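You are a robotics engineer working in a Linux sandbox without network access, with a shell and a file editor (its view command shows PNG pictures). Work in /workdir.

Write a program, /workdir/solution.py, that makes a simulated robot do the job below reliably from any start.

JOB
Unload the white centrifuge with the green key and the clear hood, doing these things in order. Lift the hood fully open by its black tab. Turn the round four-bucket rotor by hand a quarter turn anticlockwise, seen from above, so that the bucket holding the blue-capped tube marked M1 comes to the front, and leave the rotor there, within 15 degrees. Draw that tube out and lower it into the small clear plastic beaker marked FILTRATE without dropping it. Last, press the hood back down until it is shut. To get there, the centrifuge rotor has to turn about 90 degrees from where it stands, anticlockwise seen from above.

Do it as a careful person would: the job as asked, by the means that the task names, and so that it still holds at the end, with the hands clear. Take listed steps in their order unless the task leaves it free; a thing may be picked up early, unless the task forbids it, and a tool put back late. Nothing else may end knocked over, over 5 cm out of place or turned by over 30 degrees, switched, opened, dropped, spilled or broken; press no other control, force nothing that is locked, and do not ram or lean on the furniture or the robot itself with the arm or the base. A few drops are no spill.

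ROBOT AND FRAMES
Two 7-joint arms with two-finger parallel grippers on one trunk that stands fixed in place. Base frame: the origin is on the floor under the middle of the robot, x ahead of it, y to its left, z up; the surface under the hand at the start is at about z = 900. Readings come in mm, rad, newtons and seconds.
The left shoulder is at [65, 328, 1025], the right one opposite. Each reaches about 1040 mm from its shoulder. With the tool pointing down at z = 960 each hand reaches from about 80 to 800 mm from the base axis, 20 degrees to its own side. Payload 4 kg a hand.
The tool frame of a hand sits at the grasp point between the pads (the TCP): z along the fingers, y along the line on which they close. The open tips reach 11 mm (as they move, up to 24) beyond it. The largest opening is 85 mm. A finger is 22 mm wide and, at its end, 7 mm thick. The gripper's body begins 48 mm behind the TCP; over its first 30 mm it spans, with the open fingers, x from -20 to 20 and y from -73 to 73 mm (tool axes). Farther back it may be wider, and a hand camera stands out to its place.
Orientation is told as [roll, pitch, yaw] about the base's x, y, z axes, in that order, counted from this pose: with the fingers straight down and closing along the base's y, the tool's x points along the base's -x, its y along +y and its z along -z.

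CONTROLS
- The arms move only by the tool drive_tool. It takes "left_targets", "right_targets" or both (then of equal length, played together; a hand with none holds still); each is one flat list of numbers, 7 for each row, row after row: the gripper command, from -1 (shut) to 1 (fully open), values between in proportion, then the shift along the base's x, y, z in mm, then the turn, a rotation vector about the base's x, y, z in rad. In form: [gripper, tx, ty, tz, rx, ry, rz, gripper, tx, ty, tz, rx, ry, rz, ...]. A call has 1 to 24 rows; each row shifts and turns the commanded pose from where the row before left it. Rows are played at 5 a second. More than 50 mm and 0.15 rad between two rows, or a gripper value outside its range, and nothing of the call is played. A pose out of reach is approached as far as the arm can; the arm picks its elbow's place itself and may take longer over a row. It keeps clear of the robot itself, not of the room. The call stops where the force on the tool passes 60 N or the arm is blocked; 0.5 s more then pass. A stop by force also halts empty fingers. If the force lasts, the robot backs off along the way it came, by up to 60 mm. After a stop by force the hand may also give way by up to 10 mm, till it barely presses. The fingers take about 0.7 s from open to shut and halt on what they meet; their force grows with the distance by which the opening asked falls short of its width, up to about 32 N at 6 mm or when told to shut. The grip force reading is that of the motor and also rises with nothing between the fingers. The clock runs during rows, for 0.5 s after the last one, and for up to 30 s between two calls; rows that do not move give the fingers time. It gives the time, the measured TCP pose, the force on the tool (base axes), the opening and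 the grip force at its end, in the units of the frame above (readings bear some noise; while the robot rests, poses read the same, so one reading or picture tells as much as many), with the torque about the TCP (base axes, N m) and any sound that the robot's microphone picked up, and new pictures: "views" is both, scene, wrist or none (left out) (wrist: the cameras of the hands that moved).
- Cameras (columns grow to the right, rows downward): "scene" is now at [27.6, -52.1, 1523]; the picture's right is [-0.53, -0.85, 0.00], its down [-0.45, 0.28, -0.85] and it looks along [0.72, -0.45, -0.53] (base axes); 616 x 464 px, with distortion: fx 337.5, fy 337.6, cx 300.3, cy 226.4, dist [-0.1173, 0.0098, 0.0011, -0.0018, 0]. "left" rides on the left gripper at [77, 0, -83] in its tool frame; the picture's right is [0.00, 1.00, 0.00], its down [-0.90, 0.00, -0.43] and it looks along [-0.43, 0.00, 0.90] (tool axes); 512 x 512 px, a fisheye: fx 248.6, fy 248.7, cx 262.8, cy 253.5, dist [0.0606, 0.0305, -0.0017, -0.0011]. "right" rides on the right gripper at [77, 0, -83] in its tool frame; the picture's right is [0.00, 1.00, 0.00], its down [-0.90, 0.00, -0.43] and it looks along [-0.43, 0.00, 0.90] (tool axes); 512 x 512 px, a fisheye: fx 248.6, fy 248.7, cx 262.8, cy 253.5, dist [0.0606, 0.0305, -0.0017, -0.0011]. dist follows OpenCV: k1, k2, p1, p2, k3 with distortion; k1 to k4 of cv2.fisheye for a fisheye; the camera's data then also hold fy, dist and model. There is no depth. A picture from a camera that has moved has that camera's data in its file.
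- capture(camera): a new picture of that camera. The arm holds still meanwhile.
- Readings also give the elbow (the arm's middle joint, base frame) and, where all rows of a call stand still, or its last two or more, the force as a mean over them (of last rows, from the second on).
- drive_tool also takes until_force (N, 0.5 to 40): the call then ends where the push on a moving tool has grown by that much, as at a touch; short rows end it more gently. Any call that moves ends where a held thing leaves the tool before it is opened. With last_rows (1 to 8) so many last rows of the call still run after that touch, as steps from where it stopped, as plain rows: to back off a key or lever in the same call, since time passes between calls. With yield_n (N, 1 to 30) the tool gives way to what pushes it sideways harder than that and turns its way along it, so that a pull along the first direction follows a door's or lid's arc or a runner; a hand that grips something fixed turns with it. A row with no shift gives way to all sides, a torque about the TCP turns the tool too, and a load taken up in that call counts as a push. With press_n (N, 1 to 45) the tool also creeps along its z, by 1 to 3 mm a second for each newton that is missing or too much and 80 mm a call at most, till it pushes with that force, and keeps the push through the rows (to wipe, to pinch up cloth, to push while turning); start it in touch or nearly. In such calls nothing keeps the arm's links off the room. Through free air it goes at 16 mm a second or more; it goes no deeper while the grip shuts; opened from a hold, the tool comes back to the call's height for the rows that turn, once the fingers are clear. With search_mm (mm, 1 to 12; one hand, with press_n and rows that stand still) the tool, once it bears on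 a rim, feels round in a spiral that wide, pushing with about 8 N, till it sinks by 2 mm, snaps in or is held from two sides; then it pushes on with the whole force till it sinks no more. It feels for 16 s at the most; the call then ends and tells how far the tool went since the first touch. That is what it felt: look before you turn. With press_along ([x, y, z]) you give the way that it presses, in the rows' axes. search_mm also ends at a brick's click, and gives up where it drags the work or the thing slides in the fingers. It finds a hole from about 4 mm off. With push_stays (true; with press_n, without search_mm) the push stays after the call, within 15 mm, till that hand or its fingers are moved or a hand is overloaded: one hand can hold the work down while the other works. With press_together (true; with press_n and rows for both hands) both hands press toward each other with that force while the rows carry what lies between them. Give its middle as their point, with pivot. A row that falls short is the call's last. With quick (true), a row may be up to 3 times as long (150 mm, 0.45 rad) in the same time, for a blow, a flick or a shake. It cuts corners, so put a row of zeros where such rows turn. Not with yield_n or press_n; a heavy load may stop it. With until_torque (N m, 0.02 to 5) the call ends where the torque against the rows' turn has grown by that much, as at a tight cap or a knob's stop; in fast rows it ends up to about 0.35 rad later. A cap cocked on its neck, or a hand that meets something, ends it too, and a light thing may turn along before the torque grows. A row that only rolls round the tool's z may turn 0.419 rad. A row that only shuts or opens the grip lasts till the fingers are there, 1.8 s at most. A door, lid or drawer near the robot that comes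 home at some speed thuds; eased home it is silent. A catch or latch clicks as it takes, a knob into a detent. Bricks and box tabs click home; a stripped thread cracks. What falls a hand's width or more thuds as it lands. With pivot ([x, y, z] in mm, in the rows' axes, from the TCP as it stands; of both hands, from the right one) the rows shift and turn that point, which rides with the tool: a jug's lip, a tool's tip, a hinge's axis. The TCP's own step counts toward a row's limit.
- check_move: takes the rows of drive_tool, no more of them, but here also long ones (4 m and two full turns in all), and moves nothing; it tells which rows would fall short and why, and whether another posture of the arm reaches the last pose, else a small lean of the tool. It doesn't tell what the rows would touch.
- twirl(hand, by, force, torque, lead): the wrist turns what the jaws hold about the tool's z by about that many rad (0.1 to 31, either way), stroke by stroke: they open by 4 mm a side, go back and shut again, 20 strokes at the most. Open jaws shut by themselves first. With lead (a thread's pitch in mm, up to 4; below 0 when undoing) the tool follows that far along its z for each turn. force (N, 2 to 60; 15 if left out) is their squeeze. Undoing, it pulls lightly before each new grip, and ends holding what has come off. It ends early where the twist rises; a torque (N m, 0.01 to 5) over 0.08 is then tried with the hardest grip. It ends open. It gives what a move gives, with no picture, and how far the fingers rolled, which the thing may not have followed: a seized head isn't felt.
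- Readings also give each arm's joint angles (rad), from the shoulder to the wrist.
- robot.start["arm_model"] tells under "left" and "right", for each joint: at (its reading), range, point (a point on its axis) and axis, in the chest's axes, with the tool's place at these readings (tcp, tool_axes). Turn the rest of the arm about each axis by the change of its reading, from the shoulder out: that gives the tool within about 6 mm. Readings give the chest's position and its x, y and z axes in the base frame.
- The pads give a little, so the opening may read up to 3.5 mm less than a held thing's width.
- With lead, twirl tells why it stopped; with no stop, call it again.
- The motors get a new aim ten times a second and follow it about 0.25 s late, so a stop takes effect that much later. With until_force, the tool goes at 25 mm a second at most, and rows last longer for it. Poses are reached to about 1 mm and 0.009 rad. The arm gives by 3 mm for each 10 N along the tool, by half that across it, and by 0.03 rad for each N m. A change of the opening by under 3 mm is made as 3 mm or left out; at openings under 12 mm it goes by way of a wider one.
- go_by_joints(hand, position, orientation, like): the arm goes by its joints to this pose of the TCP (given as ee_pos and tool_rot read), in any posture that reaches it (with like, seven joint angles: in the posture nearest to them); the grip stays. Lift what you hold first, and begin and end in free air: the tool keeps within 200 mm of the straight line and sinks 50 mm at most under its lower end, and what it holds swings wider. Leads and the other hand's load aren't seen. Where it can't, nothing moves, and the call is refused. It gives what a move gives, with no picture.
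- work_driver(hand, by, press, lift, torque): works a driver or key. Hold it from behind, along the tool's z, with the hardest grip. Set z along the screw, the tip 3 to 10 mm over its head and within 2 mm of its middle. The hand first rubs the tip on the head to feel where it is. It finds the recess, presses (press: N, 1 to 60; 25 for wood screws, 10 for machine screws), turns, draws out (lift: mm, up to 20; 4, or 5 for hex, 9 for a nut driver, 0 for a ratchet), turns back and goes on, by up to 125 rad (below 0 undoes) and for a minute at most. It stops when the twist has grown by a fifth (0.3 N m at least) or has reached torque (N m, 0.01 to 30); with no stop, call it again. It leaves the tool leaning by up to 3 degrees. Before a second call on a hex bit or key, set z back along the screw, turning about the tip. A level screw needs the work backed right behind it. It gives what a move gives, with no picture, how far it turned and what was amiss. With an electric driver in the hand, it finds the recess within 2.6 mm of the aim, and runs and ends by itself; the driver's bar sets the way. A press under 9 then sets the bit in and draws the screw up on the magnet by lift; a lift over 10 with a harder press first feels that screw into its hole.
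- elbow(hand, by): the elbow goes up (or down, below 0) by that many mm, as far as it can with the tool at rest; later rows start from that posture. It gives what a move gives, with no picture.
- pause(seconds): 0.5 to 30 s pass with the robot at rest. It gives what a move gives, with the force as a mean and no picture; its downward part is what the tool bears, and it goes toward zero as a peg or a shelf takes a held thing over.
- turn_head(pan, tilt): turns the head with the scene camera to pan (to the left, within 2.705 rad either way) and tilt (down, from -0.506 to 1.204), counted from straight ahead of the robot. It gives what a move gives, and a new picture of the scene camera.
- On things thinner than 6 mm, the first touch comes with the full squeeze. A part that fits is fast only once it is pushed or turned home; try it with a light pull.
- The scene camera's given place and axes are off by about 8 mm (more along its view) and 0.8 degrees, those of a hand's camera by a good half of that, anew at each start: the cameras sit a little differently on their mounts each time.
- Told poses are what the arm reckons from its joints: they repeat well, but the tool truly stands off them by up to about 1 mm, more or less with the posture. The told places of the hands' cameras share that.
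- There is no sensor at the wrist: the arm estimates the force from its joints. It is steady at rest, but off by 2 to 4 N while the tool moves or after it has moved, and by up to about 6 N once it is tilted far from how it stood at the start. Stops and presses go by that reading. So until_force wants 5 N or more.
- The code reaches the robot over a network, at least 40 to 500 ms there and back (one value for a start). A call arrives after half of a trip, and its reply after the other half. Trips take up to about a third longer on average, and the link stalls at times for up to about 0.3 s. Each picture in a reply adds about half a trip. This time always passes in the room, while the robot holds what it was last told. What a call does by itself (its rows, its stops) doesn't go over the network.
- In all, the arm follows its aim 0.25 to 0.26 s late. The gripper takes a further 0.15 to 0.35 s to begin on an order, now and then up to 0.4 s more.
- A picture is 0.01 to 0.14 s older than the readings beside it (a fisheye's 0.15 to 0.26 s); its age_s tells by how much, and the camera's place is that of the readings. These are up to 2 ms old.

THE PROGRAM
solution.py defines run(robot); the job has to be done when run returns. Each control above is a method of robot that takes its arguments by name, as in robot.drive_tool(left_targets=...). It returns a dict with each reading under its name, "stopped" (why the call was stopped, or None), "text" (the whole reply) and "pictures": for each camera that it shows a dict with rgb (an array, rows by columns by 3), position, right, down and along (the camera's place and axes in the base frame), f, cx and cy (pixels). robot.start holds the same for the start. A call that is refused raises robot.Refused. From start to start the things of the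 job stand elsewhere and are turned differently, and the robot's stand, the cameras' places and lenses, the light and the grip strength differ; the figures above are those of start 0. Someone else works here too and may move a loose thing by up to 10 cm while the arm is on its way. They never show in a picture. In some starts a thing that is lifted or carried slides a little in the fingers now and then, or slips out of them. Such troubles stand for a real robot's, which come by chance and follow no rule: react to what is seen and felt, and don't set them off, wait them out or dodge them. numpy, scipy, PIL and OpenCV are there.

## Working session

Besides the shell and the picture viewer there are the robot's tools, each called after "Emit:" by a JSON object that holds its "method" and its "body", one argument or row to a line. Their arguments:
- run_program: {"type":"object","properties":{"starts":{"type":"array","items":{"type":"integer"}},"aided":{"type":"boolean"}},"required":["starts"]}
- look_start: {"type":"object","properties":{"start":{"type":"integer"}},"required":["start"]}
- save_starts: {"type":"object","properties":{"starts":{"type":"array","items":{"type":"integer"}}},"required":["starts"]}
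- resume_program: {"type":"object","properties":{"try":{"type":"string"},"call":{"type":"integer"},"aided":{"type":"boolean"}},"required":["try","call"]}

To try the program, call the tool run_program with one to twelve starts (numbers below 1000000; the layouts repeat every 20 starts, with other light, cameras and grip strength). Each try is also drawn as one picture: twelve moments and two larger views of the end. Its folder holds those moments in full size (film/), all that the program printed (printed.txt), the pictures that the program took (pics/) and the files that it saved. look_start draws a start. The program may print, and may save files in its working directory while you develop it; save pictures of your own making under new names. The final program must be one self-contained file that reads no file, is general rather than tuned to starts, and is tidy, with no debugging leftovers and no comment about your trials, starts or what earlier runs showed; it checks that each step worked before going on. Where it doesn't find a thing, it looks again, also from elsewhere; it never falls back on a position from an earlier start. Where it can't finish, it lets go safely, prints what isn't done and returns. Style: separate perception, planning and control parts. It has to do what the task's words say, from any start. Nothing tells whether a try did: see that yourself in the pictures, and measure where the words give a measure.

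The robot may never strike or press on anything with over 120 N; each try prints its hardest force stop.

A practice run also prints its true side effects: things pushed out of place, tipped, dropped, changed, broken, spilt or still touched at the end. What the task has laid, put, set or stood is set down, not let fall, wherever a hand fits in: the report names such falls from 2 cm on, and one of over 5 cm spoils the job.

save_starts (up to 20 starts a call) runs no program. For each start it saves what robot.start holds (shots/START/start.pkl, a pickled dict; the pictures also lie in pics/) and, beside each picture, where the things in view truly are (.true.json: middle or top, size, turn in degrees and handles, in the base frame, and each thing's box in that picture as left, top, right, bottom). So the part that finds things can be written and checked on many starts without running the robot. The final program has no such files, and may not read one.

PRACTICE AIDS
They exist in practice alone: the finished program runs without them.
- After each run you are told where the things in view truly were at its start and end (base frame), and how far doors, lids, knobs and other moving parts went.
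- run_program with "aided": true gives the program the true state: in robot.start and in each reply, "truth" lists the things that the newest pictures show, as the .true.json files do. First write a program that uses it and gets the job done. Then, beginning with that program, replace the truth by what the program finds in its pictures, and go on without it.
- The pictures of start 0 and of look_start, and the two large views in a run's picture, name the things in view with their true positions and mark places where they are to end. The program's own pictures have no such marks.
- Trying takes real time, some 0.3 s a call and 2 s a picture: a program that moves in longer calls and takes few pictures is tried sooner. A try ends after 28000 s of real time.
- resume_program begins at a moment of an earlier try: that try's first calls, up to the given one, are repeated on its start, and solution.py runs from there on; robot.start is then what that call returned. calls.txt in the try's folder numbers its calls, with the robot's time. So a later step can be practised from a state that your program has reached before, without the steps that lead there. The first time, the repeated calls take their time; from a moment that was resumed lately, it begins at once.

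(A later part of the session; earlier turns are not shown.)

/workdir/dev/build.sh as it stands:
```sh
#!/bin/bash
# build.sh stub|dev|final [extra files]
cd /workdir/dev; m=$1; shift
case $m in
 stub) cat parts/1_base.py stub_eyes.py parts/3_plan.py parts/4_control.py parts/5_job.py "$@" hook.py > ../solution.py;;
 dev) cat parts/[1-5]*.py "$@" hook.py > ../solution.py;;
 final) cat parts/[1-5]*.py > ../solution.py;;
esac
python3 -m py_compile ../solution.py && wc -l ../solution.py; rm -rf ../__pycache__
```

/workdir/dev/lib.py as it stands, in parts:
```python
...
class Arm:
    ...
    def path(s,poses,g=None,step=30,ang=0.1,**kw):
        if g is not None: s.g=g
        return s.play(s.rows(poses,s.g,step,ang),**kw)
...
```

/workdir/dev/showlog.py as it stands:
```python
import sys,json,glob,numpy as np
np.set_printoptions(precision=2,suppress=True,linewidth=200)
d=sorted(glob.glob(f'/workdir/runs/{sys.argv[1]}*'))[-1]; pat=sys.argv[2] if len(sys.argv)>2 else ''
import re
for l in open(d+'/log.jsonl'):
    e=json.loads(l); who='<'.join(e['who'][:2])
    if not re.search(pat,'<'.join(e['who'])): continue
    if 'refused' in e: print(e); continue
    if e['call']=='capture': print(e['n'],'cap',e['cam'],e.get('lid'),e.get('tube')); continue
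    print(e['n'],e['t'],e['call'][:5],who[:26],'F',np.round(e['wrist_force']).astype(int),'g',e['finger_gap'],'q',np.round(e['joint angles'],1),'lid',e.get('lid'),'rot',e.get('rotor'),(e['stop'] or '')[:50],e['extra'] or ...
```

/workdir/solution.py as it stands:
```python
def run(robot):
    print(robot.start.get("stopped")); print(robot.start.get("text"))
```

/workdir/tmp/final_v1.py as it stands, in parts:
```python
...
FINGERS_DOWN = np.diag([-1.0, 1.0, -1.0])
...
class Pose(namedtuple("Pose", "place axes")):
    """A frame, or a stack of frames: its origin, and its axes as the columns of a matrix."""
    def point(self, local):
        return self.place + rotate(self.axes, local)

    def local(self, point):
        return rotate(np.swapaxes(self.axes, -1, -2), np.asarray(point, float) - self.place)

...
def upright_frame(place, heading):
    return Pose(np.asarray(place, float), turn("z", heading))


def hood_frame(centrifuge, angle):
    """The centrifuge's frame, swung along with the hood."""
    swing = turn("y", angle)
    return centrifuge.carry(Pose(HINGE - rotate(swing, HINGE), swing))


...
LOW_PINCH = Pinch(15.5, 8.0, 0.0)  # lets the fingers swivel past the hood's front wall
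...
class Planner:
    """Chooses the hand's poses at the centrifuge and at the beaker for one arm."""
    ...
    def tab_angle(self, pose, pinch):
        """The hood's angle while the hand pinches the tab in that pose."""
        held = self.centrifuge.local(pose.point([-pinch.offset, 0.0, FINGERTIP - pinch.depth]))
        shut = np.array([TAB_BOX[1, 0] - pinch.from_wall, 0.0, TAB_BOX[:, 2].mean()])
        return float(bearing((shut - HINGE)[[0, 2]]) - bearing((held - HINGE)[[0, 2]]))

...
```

Emit:
{"method": "resume_program", "body": {
  "try": "023_start131",
  "call": 113,
  "aided": true
}}

```text
start 131: the program ran to its end; ended at 228 s after 0 calls; force stops 0; side effects: none; picture: runs/024_start131/film.png
truly, at the start (base frame, mm): centrifuge lid middle [744.0, -490.0, 1047.0], turned to -0.0 degrees (shut 0.0, open 88.0); centrifuge rotor middle [746.0, -491.0, 996.0], turned to -0.0 degrees (shut 0.0, open 360.0); centrifuge tube middle [780.0, -457.0, 1031.0], turned 45.0 degrees; plastic beaker middle [554.0, -269.0, 935.0], turned -84.0 degrees; centrifuge start key middle [602.0, -432.0, 963.0], slid to -0.0 (shut 0.0, open 3.0); centrifuge tube middle [637.0, -197.0, 941.0], turned -141.0 degrees; mud bench third unit top drawer middle [433.0, -433.0, 768.0], slid to 0.0 (shut 0.0, open 400.0); centrifuge tube middle [670.0, -165.0, 941.0], turned -131.0 degrees; tube rack middle [686.0, -148.0, 915.0], turned -135.0 degrees; centrifuge middle [721.0, -467.0, 968.0], turned -135.0 degrees; centrifuge tube middle [702.0, -132.0, 941.0], turned -133.0 degrees
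truly, at the end (base frame, mm): centrifuge lid middle [786.0, -532.0, 1097.0], turned to 36.2 degrees (shut 0.0, open 88.0); centrifuge rotor middle [746.0, -491.0, 996.0], turned to 89.2 degrees (shut 0.0, open 360.0); centrifuge tube middle [556.0, -266.0, 941.0], turned 135.0 degrees; plastic beaker middle [555.0, -268.0, 935.0], turned -84.0 degrees; centrifuge plug middle [862.0, -678.0, 1100.0], turned -135.0 degrees; centrifuge middle [721.0, -467.0, 968.0], turned -135.0 degrees; centrifuge start key middle [602.0, -432.0, 963.0], slid to -0.0 (shut 0.0, open 3.0); centrifuge cord middle [822.0, -648.0, 977.0]; water bath plug middle [1099.0, -441.0, 1100.0], turned -135.0 degrees; centrifuge tube middle [637.0, -197.0, 941.0], turned -141.0 degrees; centrifuge tube middle [670.0, -165.0, 941.0], turned -131.0 degrees; water bath cord middle [1078.0, -374.0, 966.0]; centrifuge tube middle [702.0, -132.0, 941.0], turned -133.0 degrees; water bath start key middle [871.0, -136.0, 959.0], slid to -0.0 (shut 0.0, open 3.0); tube rack middle [686.0, -148.0, 915.0], turned -135.0 degrees
truly, parts that move: centrifuge lid turns from 0 (shut) to 88 (open) degrees: -0 at the start, -0 to 86.6 on the way, 36.2 at the end; centrifuge rotor turns from 0 (shut) to 360 (open) degrees: -0 at the start, -0 to 89.2 on the way, 89.2 at the end; centrifuge start key slides from 0 (shut) to 3 (open) mm: -0 at the start, -0 to -0 on the way, -0 at the end; mud bench third unit top drawer slides from 0 (shut) to 400 (open) mm: 0 at the start, 0 to 0 on the way, 0 at the end; water bath start key slides from 0 (shut) to 3 (open) mm: -0 at the start, -0 to -0 on the way, -0 at the end; filter vent valve turns from 0 (shut) to 90 (open) degrees: 90 at the start, 90 to 90 on the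 way, 90 at the end; water bath temp dial turns from 0 (shut) to 180 (open) degrees: 0 at the start, 0 to 0 on the way, 0 at the end; water bath hood turns from 0 (shut) to 88 (open) degrees: -0 at the start, -0 to -0 on the way, -0 at the end
None
time_s: 227.4
left_ee_pos: [373.7, 335.5, 1129.7]
left_tool_rot: [0.0, 0.0, 0.0]
left_wrist_force: [-0.9, 0.1, -0.6]
left_mean force: [-0.79, 0.06, -0.59]
left_moment: [0.01, -0.09, -0.03]
left_finger_gap: 85.2
left_grasp_force: 0.1
left_joint angles: [1.861, -0.531, 1.194, 1.62, 0.496, 1.716, 2.499]
left_elbow: [128.1, 526.0, 1391.0]
right_ee_pos: [740.0, -486.7, 1200.1]
right_tool_rot: [0.005, 0.939, 2.348]
right_wrist_force: [2.2, -2.9, 2.9]
right_mean force: [2.19, -3.0, 2.93]
right_moment: [0.81, 0.39, 0.13]
right_finger_gap: 18.0
right_grasp_force: 0.0
right_joint angles: [0.066, 0.475, 0.042, 1.147, 0.792, 0.958, -1.112]
right_elbow: [253.0, -323.0, 1398.9]
right joints allow a turn about the tool's z of: [2.967, -4.363]
chest position: [-0.2, -0.1, 1024.9]
chest axes: [[1.0, 0.0, 0.0], [0.0, 1.0, 0.0], [0.0, 0.0, 1.0]]
```

View /workdir/tmp/m.png

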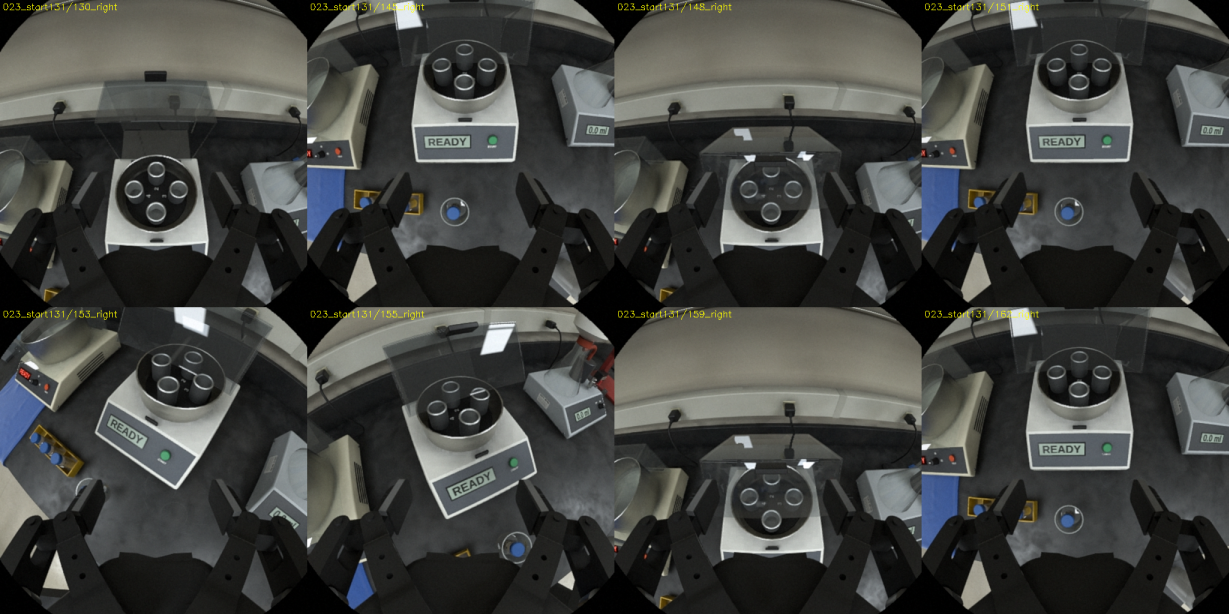

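Emit:
{"method": "resume_program", "body": {
  "try": "023_start131",
  "call": 112,
  "aided": true
}}

```text
start 131: the program ran to its end; ended at 226 s after 0 calls; force stops 0; side effects: none; picture: runs/025_start131/film.png
truly, at the start (base frame, mm): centrifuge lid middle [744.0, -490.0, 1047.0], turned to -0.0 degrees (shut 0.0, open 88.0); centrifuge rotor middle [746.0, -491.0, 996.0], turned to -0.0 degrees (shut 0.0, open 360.0); centrifuge tube middle [780.0, -457.0, 1031.0], turned 45.0 degrees; plastic beaker middle [554.0, -269.0, 935.0], turned -84.0 degrees; centrifuge start key middle [602.0, -432.0, 963.0], slid to -0.0 (shut 0.0, open 3.0); centrifuge tube middle [637.0, -197.0, 941.0], turned -141.0 degrees; mud bench third unit top drawer middle [433.0, -433.0, 768.0], slid to 0.0 (shut 0.0, open 400.0); centrifuge tube middle [670.0, -165.0, 941.0], turned -131.0 degrees; tube rack middle [686.0, -148.0, 915.0], turned -135.0 degrees; centrifuge middle [721.0, -467.0, 968.0], turned -135.0 degrees; centrifuge tube middle [702.0, -132.0, 941.0], turned -133.0 degrees
truly, at the end (base frame, mm): centrifuge lid middle [786.0, -532.0, 1097.0], turned to 36.2 degrees (shut 0.0, open 88.0); centrifuge rotor middle [746.0, -491.0, 996.0], turned to 89.2 degrees (shut 0.0, open 360.0); centrifuge tube middle [556.0, -266.0, 941.0], turned 135.0 degrees; plastic beaker middle [555.0, -268.0, 935.0], turned -84.0 degrees; centrifuge plug middle [862.0, -678.0, 1100.0], turned -135.0 degrees; centrifuge middle [721.0, -467.0, 968.0], turned -135.0 degrees; centrifuge start key middle [602.0, -432.0, 963.0], slid to -0.0 (shut 0.0, open 3.0); centrifuge cord middle [822.0, -648.0, 977.0]; water bath plug middle [1099.0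, -441.0, 1100.0], turned -135.0 degrees; centrifuge tube middle [637.0, -197.0, 941.0], turned -141.0 degrees; centrifuge tube middle [670.0, -165.0, 941.0], turned -131.0 degrees; water bath cord middle [1078.0, -374.0, 966.0]; centrifuge tube middle [702.0, -132.0, 941.0], turned -133.0 degrees; water bath start key middle [871.0, -136.0, 959.0], slid to -0.0 (shut 0.0, open 3.0); tube rack middle [686.0, -148.0, 915.0], turned -135.0 degrees
truly, parts that move: centrifuge lid turns from 0 (shut) to 88 (open) degrees: -0 at the start, -0 to 86.6 on the way, 36.2 at the end; centrifuge rotor turns from 0 (shut) to 360 (open) degrees: -0 at the start, -0 to 89.2 on the way, 89.2 at the end; centrifuge start key slides from 0 (shut) to 3 (open) mm: -0 at the start, -0 to -0 on the way, -0 at the end; mud bench third unit top drawer slides from 0 (shut) to 400 (open) mm: 0 at the start, 0 to 0 on the way, 0 at the end; water bath start key slides from 0 (shut) to 3 (open) mm: -0 at the start, -0 to -0 on the way, -0 at the end; filter vent valve turns from 0 (shut) to 90 (open) degrees: 90 at the start, 90 to 90 on the way, 90 at the end; water bath temp dial turns from 0 (shut) to 180 (open) degrees: 0 at the start, 0 to 0 on the way, 0 at the end; water bath hood turns from 0 (shut) to 88 (open) degrees: -0 at the start, -0 to -0 on the way, -0 at the end
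stopped in row 6 (right hand): the held thing left the tool; the commanded pose is now the measured one
time_s: 226.0
left_ee_pos: [373.6, 335.6, 1129.7]
left_tool_rot: [0.0, 0.0, 0.0]
left_wrist_force: [-0.8, 0.1, -0.7]
left_moment: [0.01, -0.09, -0.03]
left_finger_gap: 85.2
left_grasp_force: 0.1
left_joint angles: [1.861, -0.531, 1.194, 1.62, 0.496, 1.716, 2.499]
left_elbow: [128.1, 526.0, 1391.0]
right_ee_pos: [740.0, -486.3, 1199.9]
right_tool_rot: [0.009, 0.939, 2.351]
right_wrist_force: [2.2, -2.8, 3.3]
right_moment: [0.91, 0.37, 0.05]
right_finger_gap: 0.0
right_grasp_force: 16.6
right_joint angles: [0.068, 0.475, 0.044, 1.147, 0.796, 0.96, -1.114]
right_elbow: [252.9, -321.9, 1399.0]
right joints allow a turn about the tool's z of: [2.967, -4.363]
chest position: [-0.2, -0.1, 1024.9]
chest axes: [[1.0, 0.0, 0.0], [0.0, 1.0, 0.0], [0.0, 0.0, 1.0]]
stopped in row 6 (right hand): the held thing left the tool; the commanded pose is now the measured one
```

Emit:
{"method": "resume_program", "body": {
  "try": "023_start131",
  "call": 111,
  "aided": true
}}

```text
start 131: the program ran to its end; ended at 224 s after 0 calls; force stops 0; side effects: centrifuge lid is still touched; picture: runs/026_start131/film.png
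truly, at the start (base frame, mm): centrifuge lid middle [744.0, -490.0, 1047.0], turned to -0.0 degrees (shut 0.0, open 88.0); centrifuge rotor middle [746.0, -491.0, 996.0], turned to -0.0 degrees (shut 0.0, open 360.0); centrifuge tube middle [780.0, -457.0, 1031.0], turned 45.0 degrees; plastic beaker middle [554.0, -269.0, 935.0], turned -84.0 degrees; centrifuge start key middle [602.0, -432.0, 963.0], slid to -0.0 (shut 0.0, open 3.0); centrifuge tube middle [637.0, -197.0, 941.0], turned -141.0 degrees; mud bench third unit top drawer middle [433.0, -433.0, 768.0], slid to 0.0 (shut 0.0, open 400.0); centrifuge tube middle [670.0, -165.0, 941.0], turned -131.0 degrees; tube rack middle [686.0, -148.0, 915.0], turned -135.0 degrees; centrifuge middle [721.0, -467.0, 968.0], turned -135.0 degrees; centrifuge tube middle [702.0, -132.0, 941.0], turned -133.0 degrees
truly, at the end (base frame, mm): centrifuge lid middle [808.0, -553.0, 1105.0], turned to 50.6 degrees (shut 0.0, open 88.0); centrifuge rotor middle [746.0, -491.0, 996.0], turned to 89.2 degrees (shut 0.0, open 360.0); centrifuge tube middle [556.0, -266.0, 941.0], turned 135.0 degrees; plastic beaker middle [555.0, -268.0, 935.0], turned -84.0 degrees; centrifuge plug middle [862.0, -678.0, 1100.0], turned -135.0 degrees; centrifuge cord middle [822.0, -648.0, 977.0]; centrifuge middle [721.0, -467.0, 968.0], turned -135.0 degrees; centrifuge start key middle [602.0, -432.0, 963.0], slid to -0.0 (shut 0.0, open 3.0); water bath plug middle [1099.0, -441.0, 1100.0], turned -135.0 degrees; water bath cord middle [1078.0, -374.0, 966.0]; centrifuge tube middle [637.0, -197.0, 941.0], turned -141.0 degrees
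truly, parts that move: centrifuge lid turns from 0 (shut) to 88 (open) degrees: -0 at the start, -0 to 86.6 on the way, 50.6 at the end; centrifuge rotor turns from 0 (shut) to 360 (open) degrees: -0 at the start, -0 to 89.2 on the way, 89.2 at the end; centrifuge start key slides from 0 (shut) to 3 (open) mm: -0 at the start, -0 to -0 on the way, -0 at the end; mud bench third unit top drawer slides from 0 (shut) to 400 (open) mm: 0 at the start, 0 to 0 on the way, 0 at the end; water bath start key slides from 0 (shut) to 3 (open) mm: -0 at the start, -0 to -0 on the way, -0 at the end; filter vent valve turns from 0 (shut) to 90 (open) degrees: 90 at the start, 90 to 90 on the way, 90 at the end; water bath temp dial turns from 0 (shut) to 180 (open) degrees: 0 at the start, 0 to 0 on the way, 0 at the end; water bath hood turns from 0 (shut) to 88 (open) degrees: -0 at the start, -0 to -0 on the way, -0 at the end
None
time_s: 224.2
left_ee_pos: [373.6, 335.7, 1129.6]
left_tool_rot: [0.0, 0.0, 0.0]
left_wrist_force: [1.0, -1.7, 0.9]
left_mean force: [0.97, -1.59, 0.95]
left_moment: [0.25, 0.2, -0.04]
left_finger_gap: 85.2
left_grasp_force: 0.1
left_joint angles: [1.861, -0.531, 1.194, 1.62, 0.496, 1.716, 2.499]
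left_elbow: [128.1, 526.0, 1391.0]
right_ee_pos: [774.8, -521.0, 1221.0]
right_tool_rot: [0.007, 1.005, 2.351]
right_wrist_force: [3.5, -1.1, 5.4]
right_mean force: [3.2, -0.62, 5.96]
right_moment: [0.67, 0.14, 0.48]
right_finger_gap: 39.6
right_grasp_force: 29.9
right_joint angles: [0.016, 0.545, 0.047, 1.019, 0.805, 0.927, -1.058]
right_elbow: [278.0, -332.0, 1384.9]
right joints allow a turn about the tool's z of: [2.793, -4.189]
chest position: [-0.3, 0.1, 1024.9]
chest axes: [[1.0, 0.0, 0.0001], [0.0, 1.0, -0.0002], [-0.0001, 0.0002, 1.0]]
```

```bash
cd /workdir/dev; ./build.sh final; cmp ../solution.py ../tmp/final_v1.py; cat > t15.py <<'E'
import sys; sys.path.insert(0,'/workdir'); sys.dont_write_bytecode=True
from solution import *
C=upright_frame([746,-491.3,900],-45)
for pos,rot,ang in (([774.8,-521.0,1221.0],[0.007,1.005,2.351],50.6),([740.0,-486.3,1199.9],[0.009,0.939,2.351],36.2)):
    P=Pose(np.array(pos),Rotation.from_euler('xyz',rot).as_matrix()@FINGERS_DOWN)
    pl=Planner(None,C)
    H=hood_frame(C,ang)
    print('hand angle',round(pl.tab_angle(P,LOW_PINCH),1),'true',ang)
    for c in ([-122.3,0,173.7],[-100,0,173.7],[-115.5,0,173.7]): print('  tab pt in tool',P.local(H.point(c)).round(1))
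E
python3 t15.py; grep -n "63" /dev/null; ls ../runs | grep start63; python3 showlog.py ../runs/$(ls ../runs | grep start63 | head -1) 'swing_tab|pinch' 2>&1 | cut -c1-220 | head -30
```

```text
1400 ../solution.py
hand angle 55.2 true 50.6
  tab pt in tool [-11.2  -0.6  -4.4]
  tab pt in tool [-18.1  -0.8  16.7]
  tab pt in tool [-13.3  -0.6   2. ]
hand angle 41.9 true 36.2
  tab pt in tool [-18.5  -0.6  -6.6]
  tab pt in tool [-18.5  -0.9  15.7]
  tab pt in tool [-18.5  -0.7   0.2]
016_start63
20 39.1 drive pinch_tab<lift_by_tab F [0 1 1] g 58.4 q [-0.3 -0.1  0.2  2.   0.4  0.5 -0.5] lid None rot None  
21 42.0 drive pinch_tab<lift_by_tab F [0 2 0] g 58.4 q [-0.4 -0.   0.2  2.   0.3  0.4 -0.5] lid None rot None  
22 44.0 drive pinch_tab<lift_by_tab F [-3  3  4] g 39.9 q [-0.4 -0.   0.2  2.   0.4  0.4 -0.5] lid None rot None  
23 49.1 drive swing_tab<lift_by_tab F [-4  2 -3] g 39.9 q [-0.4  0.2  0.2  1.5  0.2  0.4 -0.2] lid None rot None  
24 51.7 drive repinch_tab<lift_by_tab F [0 2 1] g 49.6 q [-0.4  0.2  0.2  1.5  0.2  0.4 -0.3] lid None rot None  
25 53.4 drive repinch_tab<lift_by_tab F [-1  1  1] g 49.6 q [-0.4  0.2  0.2  1.5  0.2  0.4 -0.3] lid None rot None  
26 55.2 drive repinch_tab<lift_by_tab F [-3  2  2] g 39.9 q [-0.4  0.2  0.2  1.5  0.2  0.4 -0.3] lid None rot None  
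27 58.1 drive swing_tab<lift_by_tab F [-8 -4 -3] g 39.9 q [-0.5  0.4  0.2  1.4  0.1  0.3 -0.2] lid None rot None  
92 207.1 drive pinch_tab<lower_by_tab F [-1  3  1] g 58.0 q [-0.4  0.3  0.3  1.4 -0.   0.3 -0.1] lid None rot None  
93 210.1 drive pinch_tab<lower_by_tab F [-2  2  1] g 58.0 q [-0.4  0.4  0.3  1.4 -0.   0.3 -0.1] lid None rot None  
94 212.1 drive pinch_tab<lower_by_tab F [-4  2  1] g 39.7 q [-0.5  0.4  0.3  1.4 -0.1  0.3 -0.1] lid None rot None  
95 215.2 drive swing_tab<lower_by_tab F [1 5 3] g 39.7 q [-0.3  0.2  0.4  1.6  0.1  0.4 -0.2] lid None rot None  
96 216.5 drive repinch_tab<lower_by_tab F [0 3 2] g 49.6 q [-0.3  0.2  0.4  1.5  0.1  0.4 -0.2] lid None rot None  
97 218.2 drive repinch_tab<lower_by_tab F [0 3 4] g 49.6 q [-0.3  0.2  0.4  1.6  0.1  0.4 -0.2] lid None rot None  
98 220.4 drive repinch_tab<lower_by_tab F [0 3 2] g 39.7 q [-0.3  0.2  0.4  1.6  0.1  0.4 -0.2] lid None rot None  
99 222.2 drive swing_tab<lower_by_tab F [1 4 2] g 0.0 q [-0.2  0.1  0.4  1.7  0.2  0.5 -0.3] lid None rot None stopped in row 6 (left hand): the held thing left  
115 252.8 drive pinch_tab<lower_by_tab F [-1  2  0] g 58.0 q [-0.2 -0.   0.4  1.7  0.3  0.6 -0.4] lid None rot None  
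116 255.7 drive pinch_tab<lower_by_tab F [-1  2  0] g 58.0 q [-0.2  0.1  0.4  1.7  0.2  0.5 -0.3] lid None rot None  
117 257.7 drive pinch_tab<lower_by_tab F [0 4 0] g 39.9 q [-0.2  0.   0.4  1.7  0.2  0.5 -0.3] lid None rot None  
118 261.1 drive swing_tab<lower_by_tab F [2 2 1] g 39.9 q [-0.2 -0.   0.4  2.   0.4  0.5 -0.5] lid None rot None  
```

```bash
cd /workdir/dev; cat > t16.py <<'E'
import sys,json,glob; sys.path.insert(0,'/workdir'); sys.dont_write_bytecode=True
from solution import *
for d in sys.argv[1:]:
    try: L=[json.loads(l) for l in open(d+'/log.jsonl')]
    except Exception: continue
    if not any(e.get('lid') is not None for e in L): continue
    V=[json.loads(l) for l in open(d+'/vision.txt')] if glob.glob(d+'/vision.txt') else []
    cf=[v[3][0] for v in V if v[0]=='centrifuge_fit' and v[3][1]>0.6]
    if not cf: continue
    C=upright_frame(cf[-1][:3],cf[-1][3]); pl=Planner(None,C)
    print(d)
    for e in L:
        w=e['who']
        if w and w[0] in('pinch_tab','swing_tab','repinch_tab') and e.get('ee_pos') and e.get('lid') is not None:
            P=Pose(np.array(e['ee_pos']),Rotation.from_euler('xyz',e['tool_rot']).as_matrix()@FINGERS_DOWN)
            H=hood_frame(C,e['lid'])
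            print('  ',e['n'],w[0],w[1],'lid',e['lid'],'hand lo/hi %.1f %.1f'%(pl.tab_angle(P,LOW_PINCH),pl.tab_angle(P,HIGH_PINCH)),'tip',P.local(H.point([-122.3,0,173.7]))[[0,2]].round(1),'root',P.local(H.point([-100,0,173.7]))[[0,2]].round(1),'gap',e['finger_gap'],'F',(C.axes.T@e['wrist_force'])[[0,2]].round(0),e['stop'] or '')
E
ls -d ../runs/019* ../runs/02[01]* ../runs/017*; python3 t16.py ../runs/020* | cut -c1-170 | head -100
```

```text
../runs/017_start19
../runs/017_start3
../runs/017_start33
../runs/019_start1
../runs/019_start10
../runs/019_start2
../runs/019_start6
../runs/019_start7
../runs/020_start1
../runs/020_start12
../runs/020_start16
../runs/020_start2
../runs/020_start6
../runs/021_start10
../runs/021_start12
../runs/021_start19
../runs/021_start3
../runs/020_start1
   13 pinch_tab lift_by_tab lid -0.0 hand lo/hi 3.2 3.1 tip [-8.5 38. ] root [ 8. 53.] gap 58.4 F [-0. -1.] 
   14 pinch_tab lift_by_tab lid -0.0 hand lo/hi -0.1 -0.1 tip [-5.1 10.4] root [11.4 25.4] gap 58.4 F [-0.  0.] 
   15 pinch_tab lift_by_tab lid 0.0 hand lo/hi 0.0 -0.0 tip [-5.2 10.7] root [11.3 25.7] gap 40.0 F [1. 0.] 
   16 swing_tab lift_by_tab lid 56.1 hand lo/hi 54.9 54.1 tip [8.8 9.6] root [ 0.3 30.2] gap 40.0 F [-4. -7.] 
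   17 repinch_tab lift_by_tab lid 56.2 hand lo/hi 55.1 54.3 tip [8.6 9.5] root [ 0.1 30.1] gap 50.4 F [-1. -1.] 
   18 repinch_tab lift_by_tab lid 56.2 hand lo/hi 55.6 54.8 tip [ 2.8 12.3] root [-5.9 32.9] gap 50.4 F [-1. -0.] 
   19 repinch_tab lift_by_tab lid 56.4 hand lo/hi 55.8 55.0 tip [ 2.7 12.7] root [-6.1 33.2] gap 40.0 F [-1. -0.] 
   20 swing_tab lift_by_tab lid 77.9 hand lo/hi 77.0 76.3 tip [ 5.5 15.1] root [-12.2  28.6] gap 40.0 F [-11.  -4.] 
../runs/020_start12
   13 pinch_tab lift_by_tab lid -0.0 hand lo/hi 3.3 3.2 tip [-8.7 38.6] root [ 7.8 53.6] gap 58.3 F [ 1. -2.] 
   14 pinch_tab lift_by_tab lid -0.0 hand lo/hi -0.0 -0.0 tip [-5. 11.] root [11.6 26. ] gap 58.3 F [ 0. -2.] 
   15 pinch_tab lift_by_tab lid -0.0 hand lo/hi -0.1 -0.1 tip [-4.7 10.9] root [11.9 25.8] gap 40.1 F [ 0. -2.] 
   16 swing_tab lift_by_tab lid 56.0 hand lo/hi 54.8 53.9 tip [ 9.9 12. ] root [-2.8 30.3] gap 40.1 F [  1. -14.] 
   17 repinch_tab lift_by_tab lid 56.0 hand lo/hi 54.9 54.1 tip [ 7.6 12.7] root [-5.2 31. ] gap 50.4 F [ 2. -4.] 
   18 repinch_tab lift_by_tab lid 56.0 hand lo/hi 55.6 54.8 tip [ 1.9 13.1] root [-11.   31.3] gap 50.4 F [ 1. -5.] 
   19 repinch_tab lift_by_tab lid 56.3 hand lo/hi 55.5 54.7 tip [ 3.3 14.3] root [-9.8 32.4] gap 40.1 F [ 1. -5.] 
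   20 swing_tab lift_by_tab lid 77.9 hand lo/hi 76.8 76.4 tip [ 4.7 18.6] root [-17.2  22.8] gap 40.1 F [-8. -4.] 
../runs/020_start16
   13 pinch_tab lift_by_tab lid -0.0 hand lo/hi 3.3 3.3 tip [-8.8 39. ] root [ 7.8 53.9] gap 58.0 F [2. 0.] 
   14 pinch_tab lift_by_tab lid -0.0 hand lo/hi 0.1 0.1 tip [-5.5 11. ] root [11.1 25.9] gap 58.4 F [-0. -0.] 
   15 pinch_tab lift_by_tab lid -0.0 hand lo/hi 0.1 0.1 tip [-5.4 11.5] root [11.1 26.5] gap 40.0 F [2. 0.] 
   16 swing_tab lift_by_tab lid 55.6 hand lo/hi 54.8 54.0 tip [ 4.8 11.8] root [-3.8 32.4] gap 40.0 F [-1. -2.] 
   17 repinch_tab lift_by_tab lid 55.6 hand lo/hi 55.0 54.1 tip [ 4.  11.6] root [-4.7 32.1] gap 50.4 F [ 3. -0.] 
   18 repinch_tab lift_by_tab lid 55.6 hand lo/hi 55.6 54.8 tip [ 0.4 11.1] root [-8.2 31.6] gap 50.4 F [ 3. -1.] 
   19 repinch_tab lift_by_tab lid 55.6 hand lo/hi 55.5 54.7 tip [ 0.7 11.5] root [-8. 32.] gap 40.0 F [1. 0.] 
   20 swing_tab lift_by_tab lid 77.4 hand lo/hi 76.9 76.1 tip [ 3.4 13.9] root [-13.6  28.3] gap 40.0 F [-7. -2.] 
   159 pinch_tab lower_by_tab lid 77.4 hand lo/hi 71.9 71.2 tip [-3.7 39.1] root [-20.8  53.4] gap 58.4 F [ 3. -0.] 
   160 pinch_tab lower_by_tab lid 77.4 hand lo/hi 77.6 76.9 tip [ 0.6 11.6] root [-16.5  25.8] gap 58.4 F [ 3. -0.] 
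   161 pinch_tab lower_by_tab lid 77.2 hand lo/hi 77.4 76.7 tip [ 0.9 11.5] root [-16.2  25.8] gap 40.0 F [ 2. -0.] 
   162 swing_tab lower_by_tab lid 54.6 hand lo/hi 55.7 54.9 tip [-3.8  8.8] root [-12.1  29.5] gap 40.0 F [4. 1.] 
   163 repinch_tab lower_by_tab lid 54.4 hand lo/hi 55.6 54.8 tip [-3.5  7.8] root [-11.7  28.6] gap 49.6 F [2. 1.] 
   164 repinch_tab lower_by_tab lid 54.4 hand lo/hi 54.8 54.0 tip [0.7 8.7] root [-7.5 29.4] gap 49.6 F [3. 0.] 
   165 repinch_tab lower_by_tab lid 54.3 hand lo/hi 54.7 53.9 tip [0.4 8.8] root [-7.8 29.5] gap 40.0 F [0. 2.] 
   166 swing_tab lower_by_tab lid 7.3 hand lo/hi 8.8 8.6 tip [-10.8   9.7] root [ 2.9 27.3] gap 40.0 F [10.  0.] 
../runs/020_start2
   13 pinch_tab lift_by_tab lid -0.0 hand lo/hi 3.5 3.5 tip [-9.5 39.6] root [ 7.  54.5] gap 58.4 F [-1.  2.] 
   14 pinch_tab lift_by_tab lid -0.0 hand lo/hi 0.0 0.0 tip [-5.3 11. ] root [11.3 25.9] gap 58.4 F [-1.  1.] 
   15 pinch_tab lift_by_tab lid -0.0 hand lo/hi 0.0 0.0 tip [-5.  11.4] root [11.6 26.3] gap 40.0 F [-1.  1.] 
   16 swing_tab lift_by_tab lid 55.5 hand lo/hi 55.0 54.2 tip [ 4.  10.7] root [-4.4 31.4] gap 40.0 F [-5. -0.] 
   17 repinch_tab lift_by_tab lid 55.5 hand lo/hi 55.1 54.2 tip [ 3.2 11.2] root [-5.4 31.7] gap 50.4 F [-4.  0.] 
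   18 repinch_tab lift_by_tab lid 55.5 hand lo/hi 55.8 55.0 tip [0.2 9.9] root [-8.4 30.5] gap 50.4 F [-4. -1.] 
   19 repinch_tab lift_by_tab lid 55.6 hand lo/hi 55.9 55.1 tip [-0.5 10.5] root [-9.2 31. ] gap 40.0 F [-4.  0.] 
   20 swing_tab lift_by_tab lid 77.2 hand lo/hi 76.9 76.2 tip [ 2.6 13. ] root [-14.4  27.5] gap 40.0 F [-12.  -1.] 
   160 pinch_tab lower_by_tab lid 77.3 hand lo/hi 72.1 71.4 tip [-4.2 37.9] root [-21.4  52.1] gap 58.0 F [-2.  2.] 
   161 pinch_tab lower_by_tab lid 77.3 hand lo/hi 77.9 77.2 tip [-0.4 10.3] root [-17.6  24.5] gap 58.0 F [-2.  1.] 
   162 pinch_tab lower_by_tab lid 77.1 hand lo/hi 77.7 77.0 tip [-0.7 10.2] root [-17.8  24.5] gap 40.0 F [-3.  1.] 
   163 swing_tab lower_by_tab lid 54.0 hand lo/hi 55.7 54.9 tip [-6.   7.5] root [-14.1  28.2] gap 40.0 F [2. 4.] 
   164 repinch_tab lower_by_tab lid 53.9 hand lo/hi 55.8 55.0 tip [-5.   5.2] root [-13.  26.] gap 50.8 F [-1.  0.] 
   165 repinch_tab lower_by_tab lid 53.9 hand lo/hi 55.0 54.2 tip [-1.5  6.5] root [-9.5 27.3] gap 50.8 F [-1.  1.] 
   166 repinch_tab lower_by_tab lid 53.9 hand lo/hi 55.0 54.1 tip [-0.9  6.1] root [-8.9 26.9] gap 40.0 F [-2.  2.] 
   167 swing_tab lower_by_tab lid 6.8 hand lo/hi 9.1 8.9 tip [-14.4   8.9] root [-0.6 26.4] gap 40.0 F [9. 2.] 
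../runs/020_start6
   13 pinch_tab lift_by_tab lid -0.0 hand lo/hi 3.5 3.4 tip [-9.6 38.7] root [ 7.  53.5] gap 58.1 F [1. 2.] 
   14 pinch_tab lift_by_tab lid -0.0 hand lo/hi 0.1 0.1 tip [-5.7 10.4] root [10.9 25.3] gap 58.1 F [0. 2.] 
   15 pinch_tab lift_by_tab lid 0.0 hand lo/hi 0.1 0.1 tip [-5.8 10.8] root [10.8 25.7] gap 40.0 F [1. 1.] 
   16 swing_tab lift_by_tab lid 55.5 hand lo/hi 54.9 54.1 tip [5.1 9.9] root [-3.2 30.7] gap 40.0 F [-2. -1.] 
   17 repinch_tab lift_by_tab lid 55.7 hand lo/hi 55.1 54.2 tip [ 5.  10.3] root [-3.4 31. ] gap 50.5 F [0. 2.] 
   18 repinch_tab lift_by_tab lid 55.7 hand lo/hi 55.8 55.0 tip [ 0.5 10.5] root [-8.  31.1] gap 50.5 F [0. 1.] 
   19 repinch_tab lift_by_tab lid 55.5 hand lo/hi 55.6 54.8 tip [ 0.4 10.8] root [-8.1 31.4] gap 40.0 F [0. 2.] 
   20 swing_tab lift_by_tab lid 77.4 hand lo/hi 76.9 76.2 tip [ 3.9 13.6] root [-13.1  28. ] gap 40.0 F [-9. -1.] 
```

```bash
cd /workdir/dev; ./build.sh dev
```

```text
1453 ../solution.py
```

Emit:
{"method": "run_program", "body": {
  "starts": [131,63],
  "aided": true
}}

```text
start 131: the program ran to its end; ended at 254 s after 120 calls; force stops 0; side effects: none; picture: runs/027_start131/film.png
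truly, at the start (base frame, mm): centrifuge lid middle [744.0, -490.0, 1047.0], turned to -0.0 degrees (shut 0.0, open 88.0); centrifuge rotor middle [746.0, -491.0, 996.0], turned to -0.0 degrees (shut 0.0, open 360.0); centrifuge tube middle [780.0, -457.0, 1031.0], turned 45.0 degrees; plastic beaker middle [554.0, -269.0, 935.0], turned -84.0 degrees; centrifuge start key middle [602.0, -432.0, 963.0], slid to -0.0 (shut 0.0, open 3.0); centrifuge tube middle [637.0, -197.0, 941.0], turned -141.0 degrees; mud bench third unit top drawer middle [433.0, -433.0, 768.0], slid to 0.0 (shut 0.0, open 400.0); centrifuge tube middle [670.0, -165.0, 941.0], turned -131.0 degrees; tube rack middle [686.0, -148.0, 915.0], turned -135.0 degrees; centrifuge middle [721.0, -467.0, 968.0], turned -135.0 degrees; centrifuge tube middle [702.0, -132.0, 941.0], turned -133.0 degrees
truly, at the end (base frame, mm): centrifuge lid middle [744.0, -490.0, 1047.0], turned to -0.0 degrees (shut 0.0, open 88.0); centrifuge rotor middle [746.0, -491.0, 996.0], turned to 87.3 degrees (shut 0.0, open 360.0); centrifuge tube middle [553.0, -271.0, 941.0], turned 129.0 degrees; plastic beaker middle [553.0, -269.0, 935.0], turned -84.0 degrees; centrifuge start key middle [602.0, -432.0, 963.0], slid to -0.0 (shut 0.0, open 3.0); centrifuge tube middle [637.0, -197.0, 941.0], turned -141.0 degrees; centrifuge tube middle [670.0, -165.0, 941.0], turned -131.0 degrees; centrifuge middle [721.0, -467.0, 968.0], turned -135.0 degrees; centrifuge tube middle [702.0, -132.0, 941.0], turned -133.0 degrees; tube rack middle [686.0, -148.0, 915.0], turned -135.0 degrees; water bath start key middle [871.0, -136.0, 959.0], slid to -0.0 (shut 0.0, open 3.0); mud bench third unit top drawer middle [433.0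, -433.0, 768.0], slid to 0.0 (shut 0.0, open 400.0)
truly, parts that move: centrifuge lid turns from 0 (shut) to 88 (open) degrees: -0 at the start, -0 to 86.6 on the way, -0 at the end; centrifuge rotor turns from 0 (shut) to 360 (open) degrees: -0 at the start, -0 to 87.3 on the way, 87.3 at the end; centrifuge start key slides from 0 (shut) to 3 (open) mm: -0 at the start, -0 to -0 on the way, -0 at the end; mud bench third unit top drawer slides from 0 (shut) to 400 (open) mm: 0 at the start, 0 to 0 on the way, 0 at the end; water bath start key slides from 0 (shut) to 3 (open) mm: -0 at the start, -0 to -0 on the way, -0 at the end; filter vent valve turns from 0 (shut) to 90 (open) degrees: 90 at the start, 90 to 90 on the way, 90 at the end; water bath temp dial turns from 0 (shut) to 180 (open) degrees: 0 at the start, 0 to 0 on the way, 0 at the end; water bath hood turns from 0 (shut) to 88 (open) degrees: -0 at the start, -0 to -0 on the way, -0 at the end
Done.

start 63: the program ran to its end; ended at 274 s after 124 calls; force stops 0; side effects: none; picture: runs/027_start63/film.png
truly, at the start (base frame, mm): centrifuge lid middle [525.0, 709.0, 1047.0], turned to -0.0 degrees (shut 0.0, open 88.0); centrifuge rotor middle [527.0, 711.0, 996.0], turned to -0.0 degrees (shut 0.0, open 360.0); centrifuge tube middle [493.0, 745.0, 1031.0], turned 135.0 degrees; plastic beaker middle [577.0, 255.0, 935.0], turned -144.0 degrees; centrifuge tube middle [168.0, 667.0, 941.0], turned -43.0 degrees; centrifuge tube middle [200.0, 634.0, 941.0], turned -41.0 degrees; centrifuge tube middle [233.0, 602.0, 941.0], turned -51.0 degrees; tube rack middle [184.0, 651.0, 915.0], turned -45.0 degrees; water bath start key middle [171.0, 836.0,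 959.0], slid to -0.0 (shut 0.0, open 3.0); water bath temp dial middle [115.0, 878.0, 961.0], turned to 0.0 degrees (shut 0.0, open 180.0); water bath hood middle [199.0, 1005.0, 1061.0], turned to -0.0 degrees (shut 0.0, open 88.0); centrifuge start key middle [468.0, 567.0, 963.0], slid to -0.0 (shut 0.0, open 3.0); microfibre cloth middle [-68.0, 850.0, 901.0], its own corners [[-288.0, 870.0, 866.0], [-59.0, 642.0, 862.0], [155.0, 844.0, 903.0], [-67.0, 1071.0, 905.0]], 96% lying open; water bath middle [184.0, 990.0, 981.0], turned -45.0 degrees; centrifuge middle [502.0, 686.0, 968.0], turned -45.0 degrees
truly, at the end (base frame, mm): centrifuge lid middle [525.0, 709.0, 1047.0], turned to -0.0 degrees (shut 0.0, open 88.0); centrifuge rotor middle [527.0, 711.0, 996.0], turned to 88.1 degrees (shut 0.0, open 360.0); centrifuge tube middle [578.0, 251.0, 941.0], turned -134.0 degrees; plastic beaker middle [576.0, 255.0, 935.0], turned -144.0 degrees; centrifuge start key middle [468.0, 567.0, 963.0], slid to -0.0 (shut 0.0, open 3.0); centrifuge tube middle [233.0, 602.0, 941.0], turned -51.0 degrees; centrifuge tube middle [200.0, 634.0, 941.0], turned -41.0 degrees; centrifuge tube middle [168.0, 667.0, 941.0], turned -43.0 degrees; centrifuge middle [502.0, 686.0, 968.0], turned -45.0 degrees; tube rack middle [184.0, 651.0, 915.0], turned -45.0 degrees; water bath start key middle [171.0, 836.0, 959.0], slid to -0.0 (shut 0.0, open 3.0); mud bench third unit top drawer middle [468.0, 398.0, 768.0], slid to 0.0 (shut 0.0, open 400.0)
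truly, parts that move: centrifuge lid turns from 0 (shut) to 88 (open) degrees: -0 at the start, -0 to 86.6 on the way, -0 at the end; centrifuge rotor turns from 0 (shut) to 360 (open) degrees: -0 at the start, -0 to 88.3 on the way, 88.1 at the end; water bath start key slides from 0 (shut) to 3 (open) mm: -0 at the start, -0 to -0 on the way, -0 at the end; water bath temp dial turns from 0 (shut) to 180 (open) degrees: 0 at the start, 0 to 0 on the way, 0 at the end; water bath hood turns from 0 (shut) to 88 (open) degrees: -0 at the start, -0 to -0 on the way, -0 at the end; centrifuge start key slides from 0 (shut) to 3 (open) mm: -0 at the start, -0 to -0 on the way, -0 at the end; mud bench third unit top drawer slides from 0 (shut) to 400 (open) mm: 0 at the start, 0 to 0 on the way, 0 at the end; filter vent valve turns from 0 (shut) to 90 (open) degrees: 90 at the start, 90 to 90 on the way, 90 at the end
Done.
```

```bash
cd /workdir/dev; ./build.sh final; python3 t16.py ../runs/027* | cut -c1-200; grep hood_fit ../runs/027*/vision.txt | cut -c1-140
```

```text
1400 ../solution.py
../runs/027_start131
   13 pinch_tab lift_by_tab lid -0.0 hand lo/hi 3.3 3.3 tip [-9.3 37.7] root [ 7.4 52.6] gap 58.3 F [4. 1.] 
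   14 pinch_tab lift_by_tab lid -0.0 hand lo/hi -0.1 -0.1 tip [-5.4  9.5] root [11.2 24.4] gap 58.3 F [3. 2.] 
   15 pinch_tab lift_by_tab lid 0.0 hand lo/hi -0.1 -0.1 tip [-5.5  9.7] root [11.2 24.5] gap 40.1 F [2. 2.] 
   16 swing_tab lift_by_tab lid 56.1 hand lo/hi 55.3 54.4 tip [7.8 8.8] root [-0.6 29.4] gap 40.1 F [ 1. -8.] 
   17 repinch_tab lift_by_tab lid 56.2 hand lo/hi 55.2 54.4 tip [ 6.9 10.6] root [-1.9 31.1] gap 49.7 F [2. 3.] 
   18 repinch_tab lift_by_tab lid 56.2 hand lo/hi 56.3 55.5 tip [ 1.4 10. ] root [-7.4 30.5] gap 49.7 F [1. 2.] 
   19 repinch_tab lift_by_tab lid 56.1 hand lo/hi 56.2 55.3 tip [ 1.2 10.2] root [-7.5 30.8] gap 40.1 F [1. 2.] 
   20 swing_tab lift_by_tab lid 77.7 hand lo/hi 77.3 76.5 tip [ 4.8 13.3] root [-12.8  27.1] gap 40.1 F [-6.  0.] 
   96 pinch_tab lower_by_tab lid 77.4 hand lo/hi 72.2 71.5 tip [-3.  37.2] root [-20.8  50.7] gap 58.1 F [5. 0.] 
   97 pinch_tab lower_by_tab lid 77.4 hand lo/hi 78.2 77.5 tip [-0.1  9.4] root [-17.8  23. ] gap 58.1 F [4. 2.] 
   98 pinch_tab lower_by_tab lid 77.2 hand lo/hi 77.9 77.2 tip [-0.2  9.6] root [-17.9  23.2] gap 40.1 F [4. 2.] 
   99 swing_tab lower_by_tab lid 53.9 hand lo/hi 56.0 55.2 tip [-6.7  5.7] root [-14.7  26.5] gap 40.1 F [5. 6.] 
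   100 repinch_tab lower_by_tab lid 53.8 hand lo/hi 56.0 55.1 tip [-5.2  4. ] root [-13.1  24.8] gap 50.9 F [2. 2.] 
   101 repinch_tab lower_by_tab lid 53.8 hand lo/hi 55.4 54.6 tip [-2.  4.] root [-9.9 24.9] gap 50.9 F [3. 2.] 
   102 repinch_tab lower_by_tab lid 53.8 hand lo/hi 55.4 54.5 tip [-1.9  4.1] root [-9.9 25. ] gap 40.1 F [4. 2.] 
   103 swing_tab lower_by_tab lid 5.8 hand lo/hi 8.9 8.7 tip [-17.9   8.6] root [-3.8 25.9] gap 40.1 F [14.  2.] 
../runs/027_start63
   13 pinch_tab lift_by_tab lid -0.0 hand lo/hi 3.3 3.2 tip [-8.3 39.6] root [ 8.3 54.6] gap 58.4 F [ 1. -0.] 
   14 pinch_tab lift_by_tab lid -0.0 hand lo/hi 0.0 0.0 tip [-4.6 12.1] root [11.9 27.1] gap 58.4 F [1. 0.] 
   15 pinch_tab lift_by_tab lid 0.0 hand lo/hi -0.2 -0.2 tip [-3.9 11.5] root [12.6 26.5] gap 39.9 F [2. 1.] 
   16 swing_tab lift_by_tab lid 56.1 hand lo/hi 54.2 53.4 tip [10.8 11.7] root [ 2.6 32.4] gap 39.9 F [-2. -8.] 
   17 repinch_tab lift_by_tab lid 56.2 hand lo/hi 54.2 53.4 tip [10.3 13. ] root [ 1.9 33.7] gap 50.4 F [1. 1.] 
   18 repinch_tab lift_by_tab lid 56.2 hand lo/hi 54.9 54.1 tip [ 4.9 14.7] root [-3.9 35.2] gap 50.4 F [2. 1.] 
   19 repinch_tab lift_by_tab lid 56.2 hand lo/hi 54.8 54.0 tip [ 5.1 14.7] root [-3.7 35.2] gap 39.9 F [1. 1.] 
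   20 swing_tab lift_by_tab lid 78.3 hand lo/hi 76.7 75.9 tip [ 7.4 17.6] root [-9.8 31.8] gap 39.9 F [-11.  -2.] 
   100 pinch_tab lower_by_tab lid 76.2 hand lo/hi 71.5 70.8 tip [-5.  36.4] root [-21.8  51. ] gap 58.4 F [1. 1.] 
   101 pinch_tab lower_by_tab lid 76.2 hand lo/hi 77.2 76.5 tip [-0.8  8.5] root [-17.7  23.1] gap 58.4 F [2. 0.] 
   102 pinch_tab lower_by_tab lid 76.3 hand lo/hi 77.2 76.5 tip [-1.   8.8] root [-17.9  23.4] gap 39.9 F [1. 0.] 
   103 swing_tab lower_by_tab lid 52.9 hand lo/hi 55.5 54.7 tip [-8.7  4.8] root [-16.3  25.7] gap 39.9 F [3. 3.] 
   104 repinch_tab lower_by_tab lid 52.8 hand lo/hi 55.7 54.9 tip [-8.7  3.1] root [-16.3  24.1] gap 50.4 F [1. 1.] 
   105 repinch_tab lower_by_tab lid 52.8 hand lo/hi 54.4 53.6 tip [-3.2  5.3] root [-10.8  26.3] gap 50.4 F [1. 0.] 
   106 repinch_tab lower_by_tab lid 53.0 hand lo/hi 54.4 53.6 tip [-3.1  6.4] root [-10.8  27.3] gap 39.9 F [0. 3.] 
   107 swing_tab lower_by_tab lid 5.3 hand lo/hi 9.1 8.9 tip [-19.9  12.9] root [-5.7 30.1] gap 39.9 F [9. 0.] 
../runs/027_start131/vision.txt:["hood_fit", ["measure_hood", "open_hood", "attempt"], 1, [74.0, 0.15]]
../runs/027_start131/vision.txt:["hood_fit", ["measure_hood", "open_hood", "attempt"], 1, [78.0, 0.18]]
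../runs/027_start131/vision.txt:["hood_fit", ["measure_hood", "shut_hood", "attempt"], 1, [77.2, 0.2]]
../runs/027_start131/vision.txt:["hood_fit", ["measure_hood", "shut_hood", "attempt"], 1, [0.0, 0.18]]
../runs/027_start131/vision.txt:["hood_fit", ["measure_hood", "shut_hood", "attempt"], 4, [0.0, 0.18]]
../runs/027_start63/vision.txt:["hood_fit", ["measure_hood", "open_hood", "attempt"], 1, [75.2, 0.18]]
../runs/027_start63/vision.txt:["hood_fit", ["measure_hood", "open_hood", "attempt"], 1, [77.2, 0.2]]
../runs/027_start63/vision.txt:["hood_fit", ["measure_hood", "shut_hood", "attempt"], 1, [76.8, 0.21]]
../runs/027_start63/vision.txt:["hood_fit", ["measure_hood", "shut_hood", "attempt"], 1, [0.4, 0.25]]
../runs/027_start63/vision.txt:["hood_fit", ["measure_hood", "shut_hood", "attempt"], 4, [0.0, 0.19]]
```

```bash
cd /workdir; cat > solution.py <<'E'
def run(robot):
    s = robot.start
    print(s["right_ee_pos"], s["right_tool_rot"], s["right_finger_gap"], s["right_wrist_force"])
E
```

```text
(no output)
```

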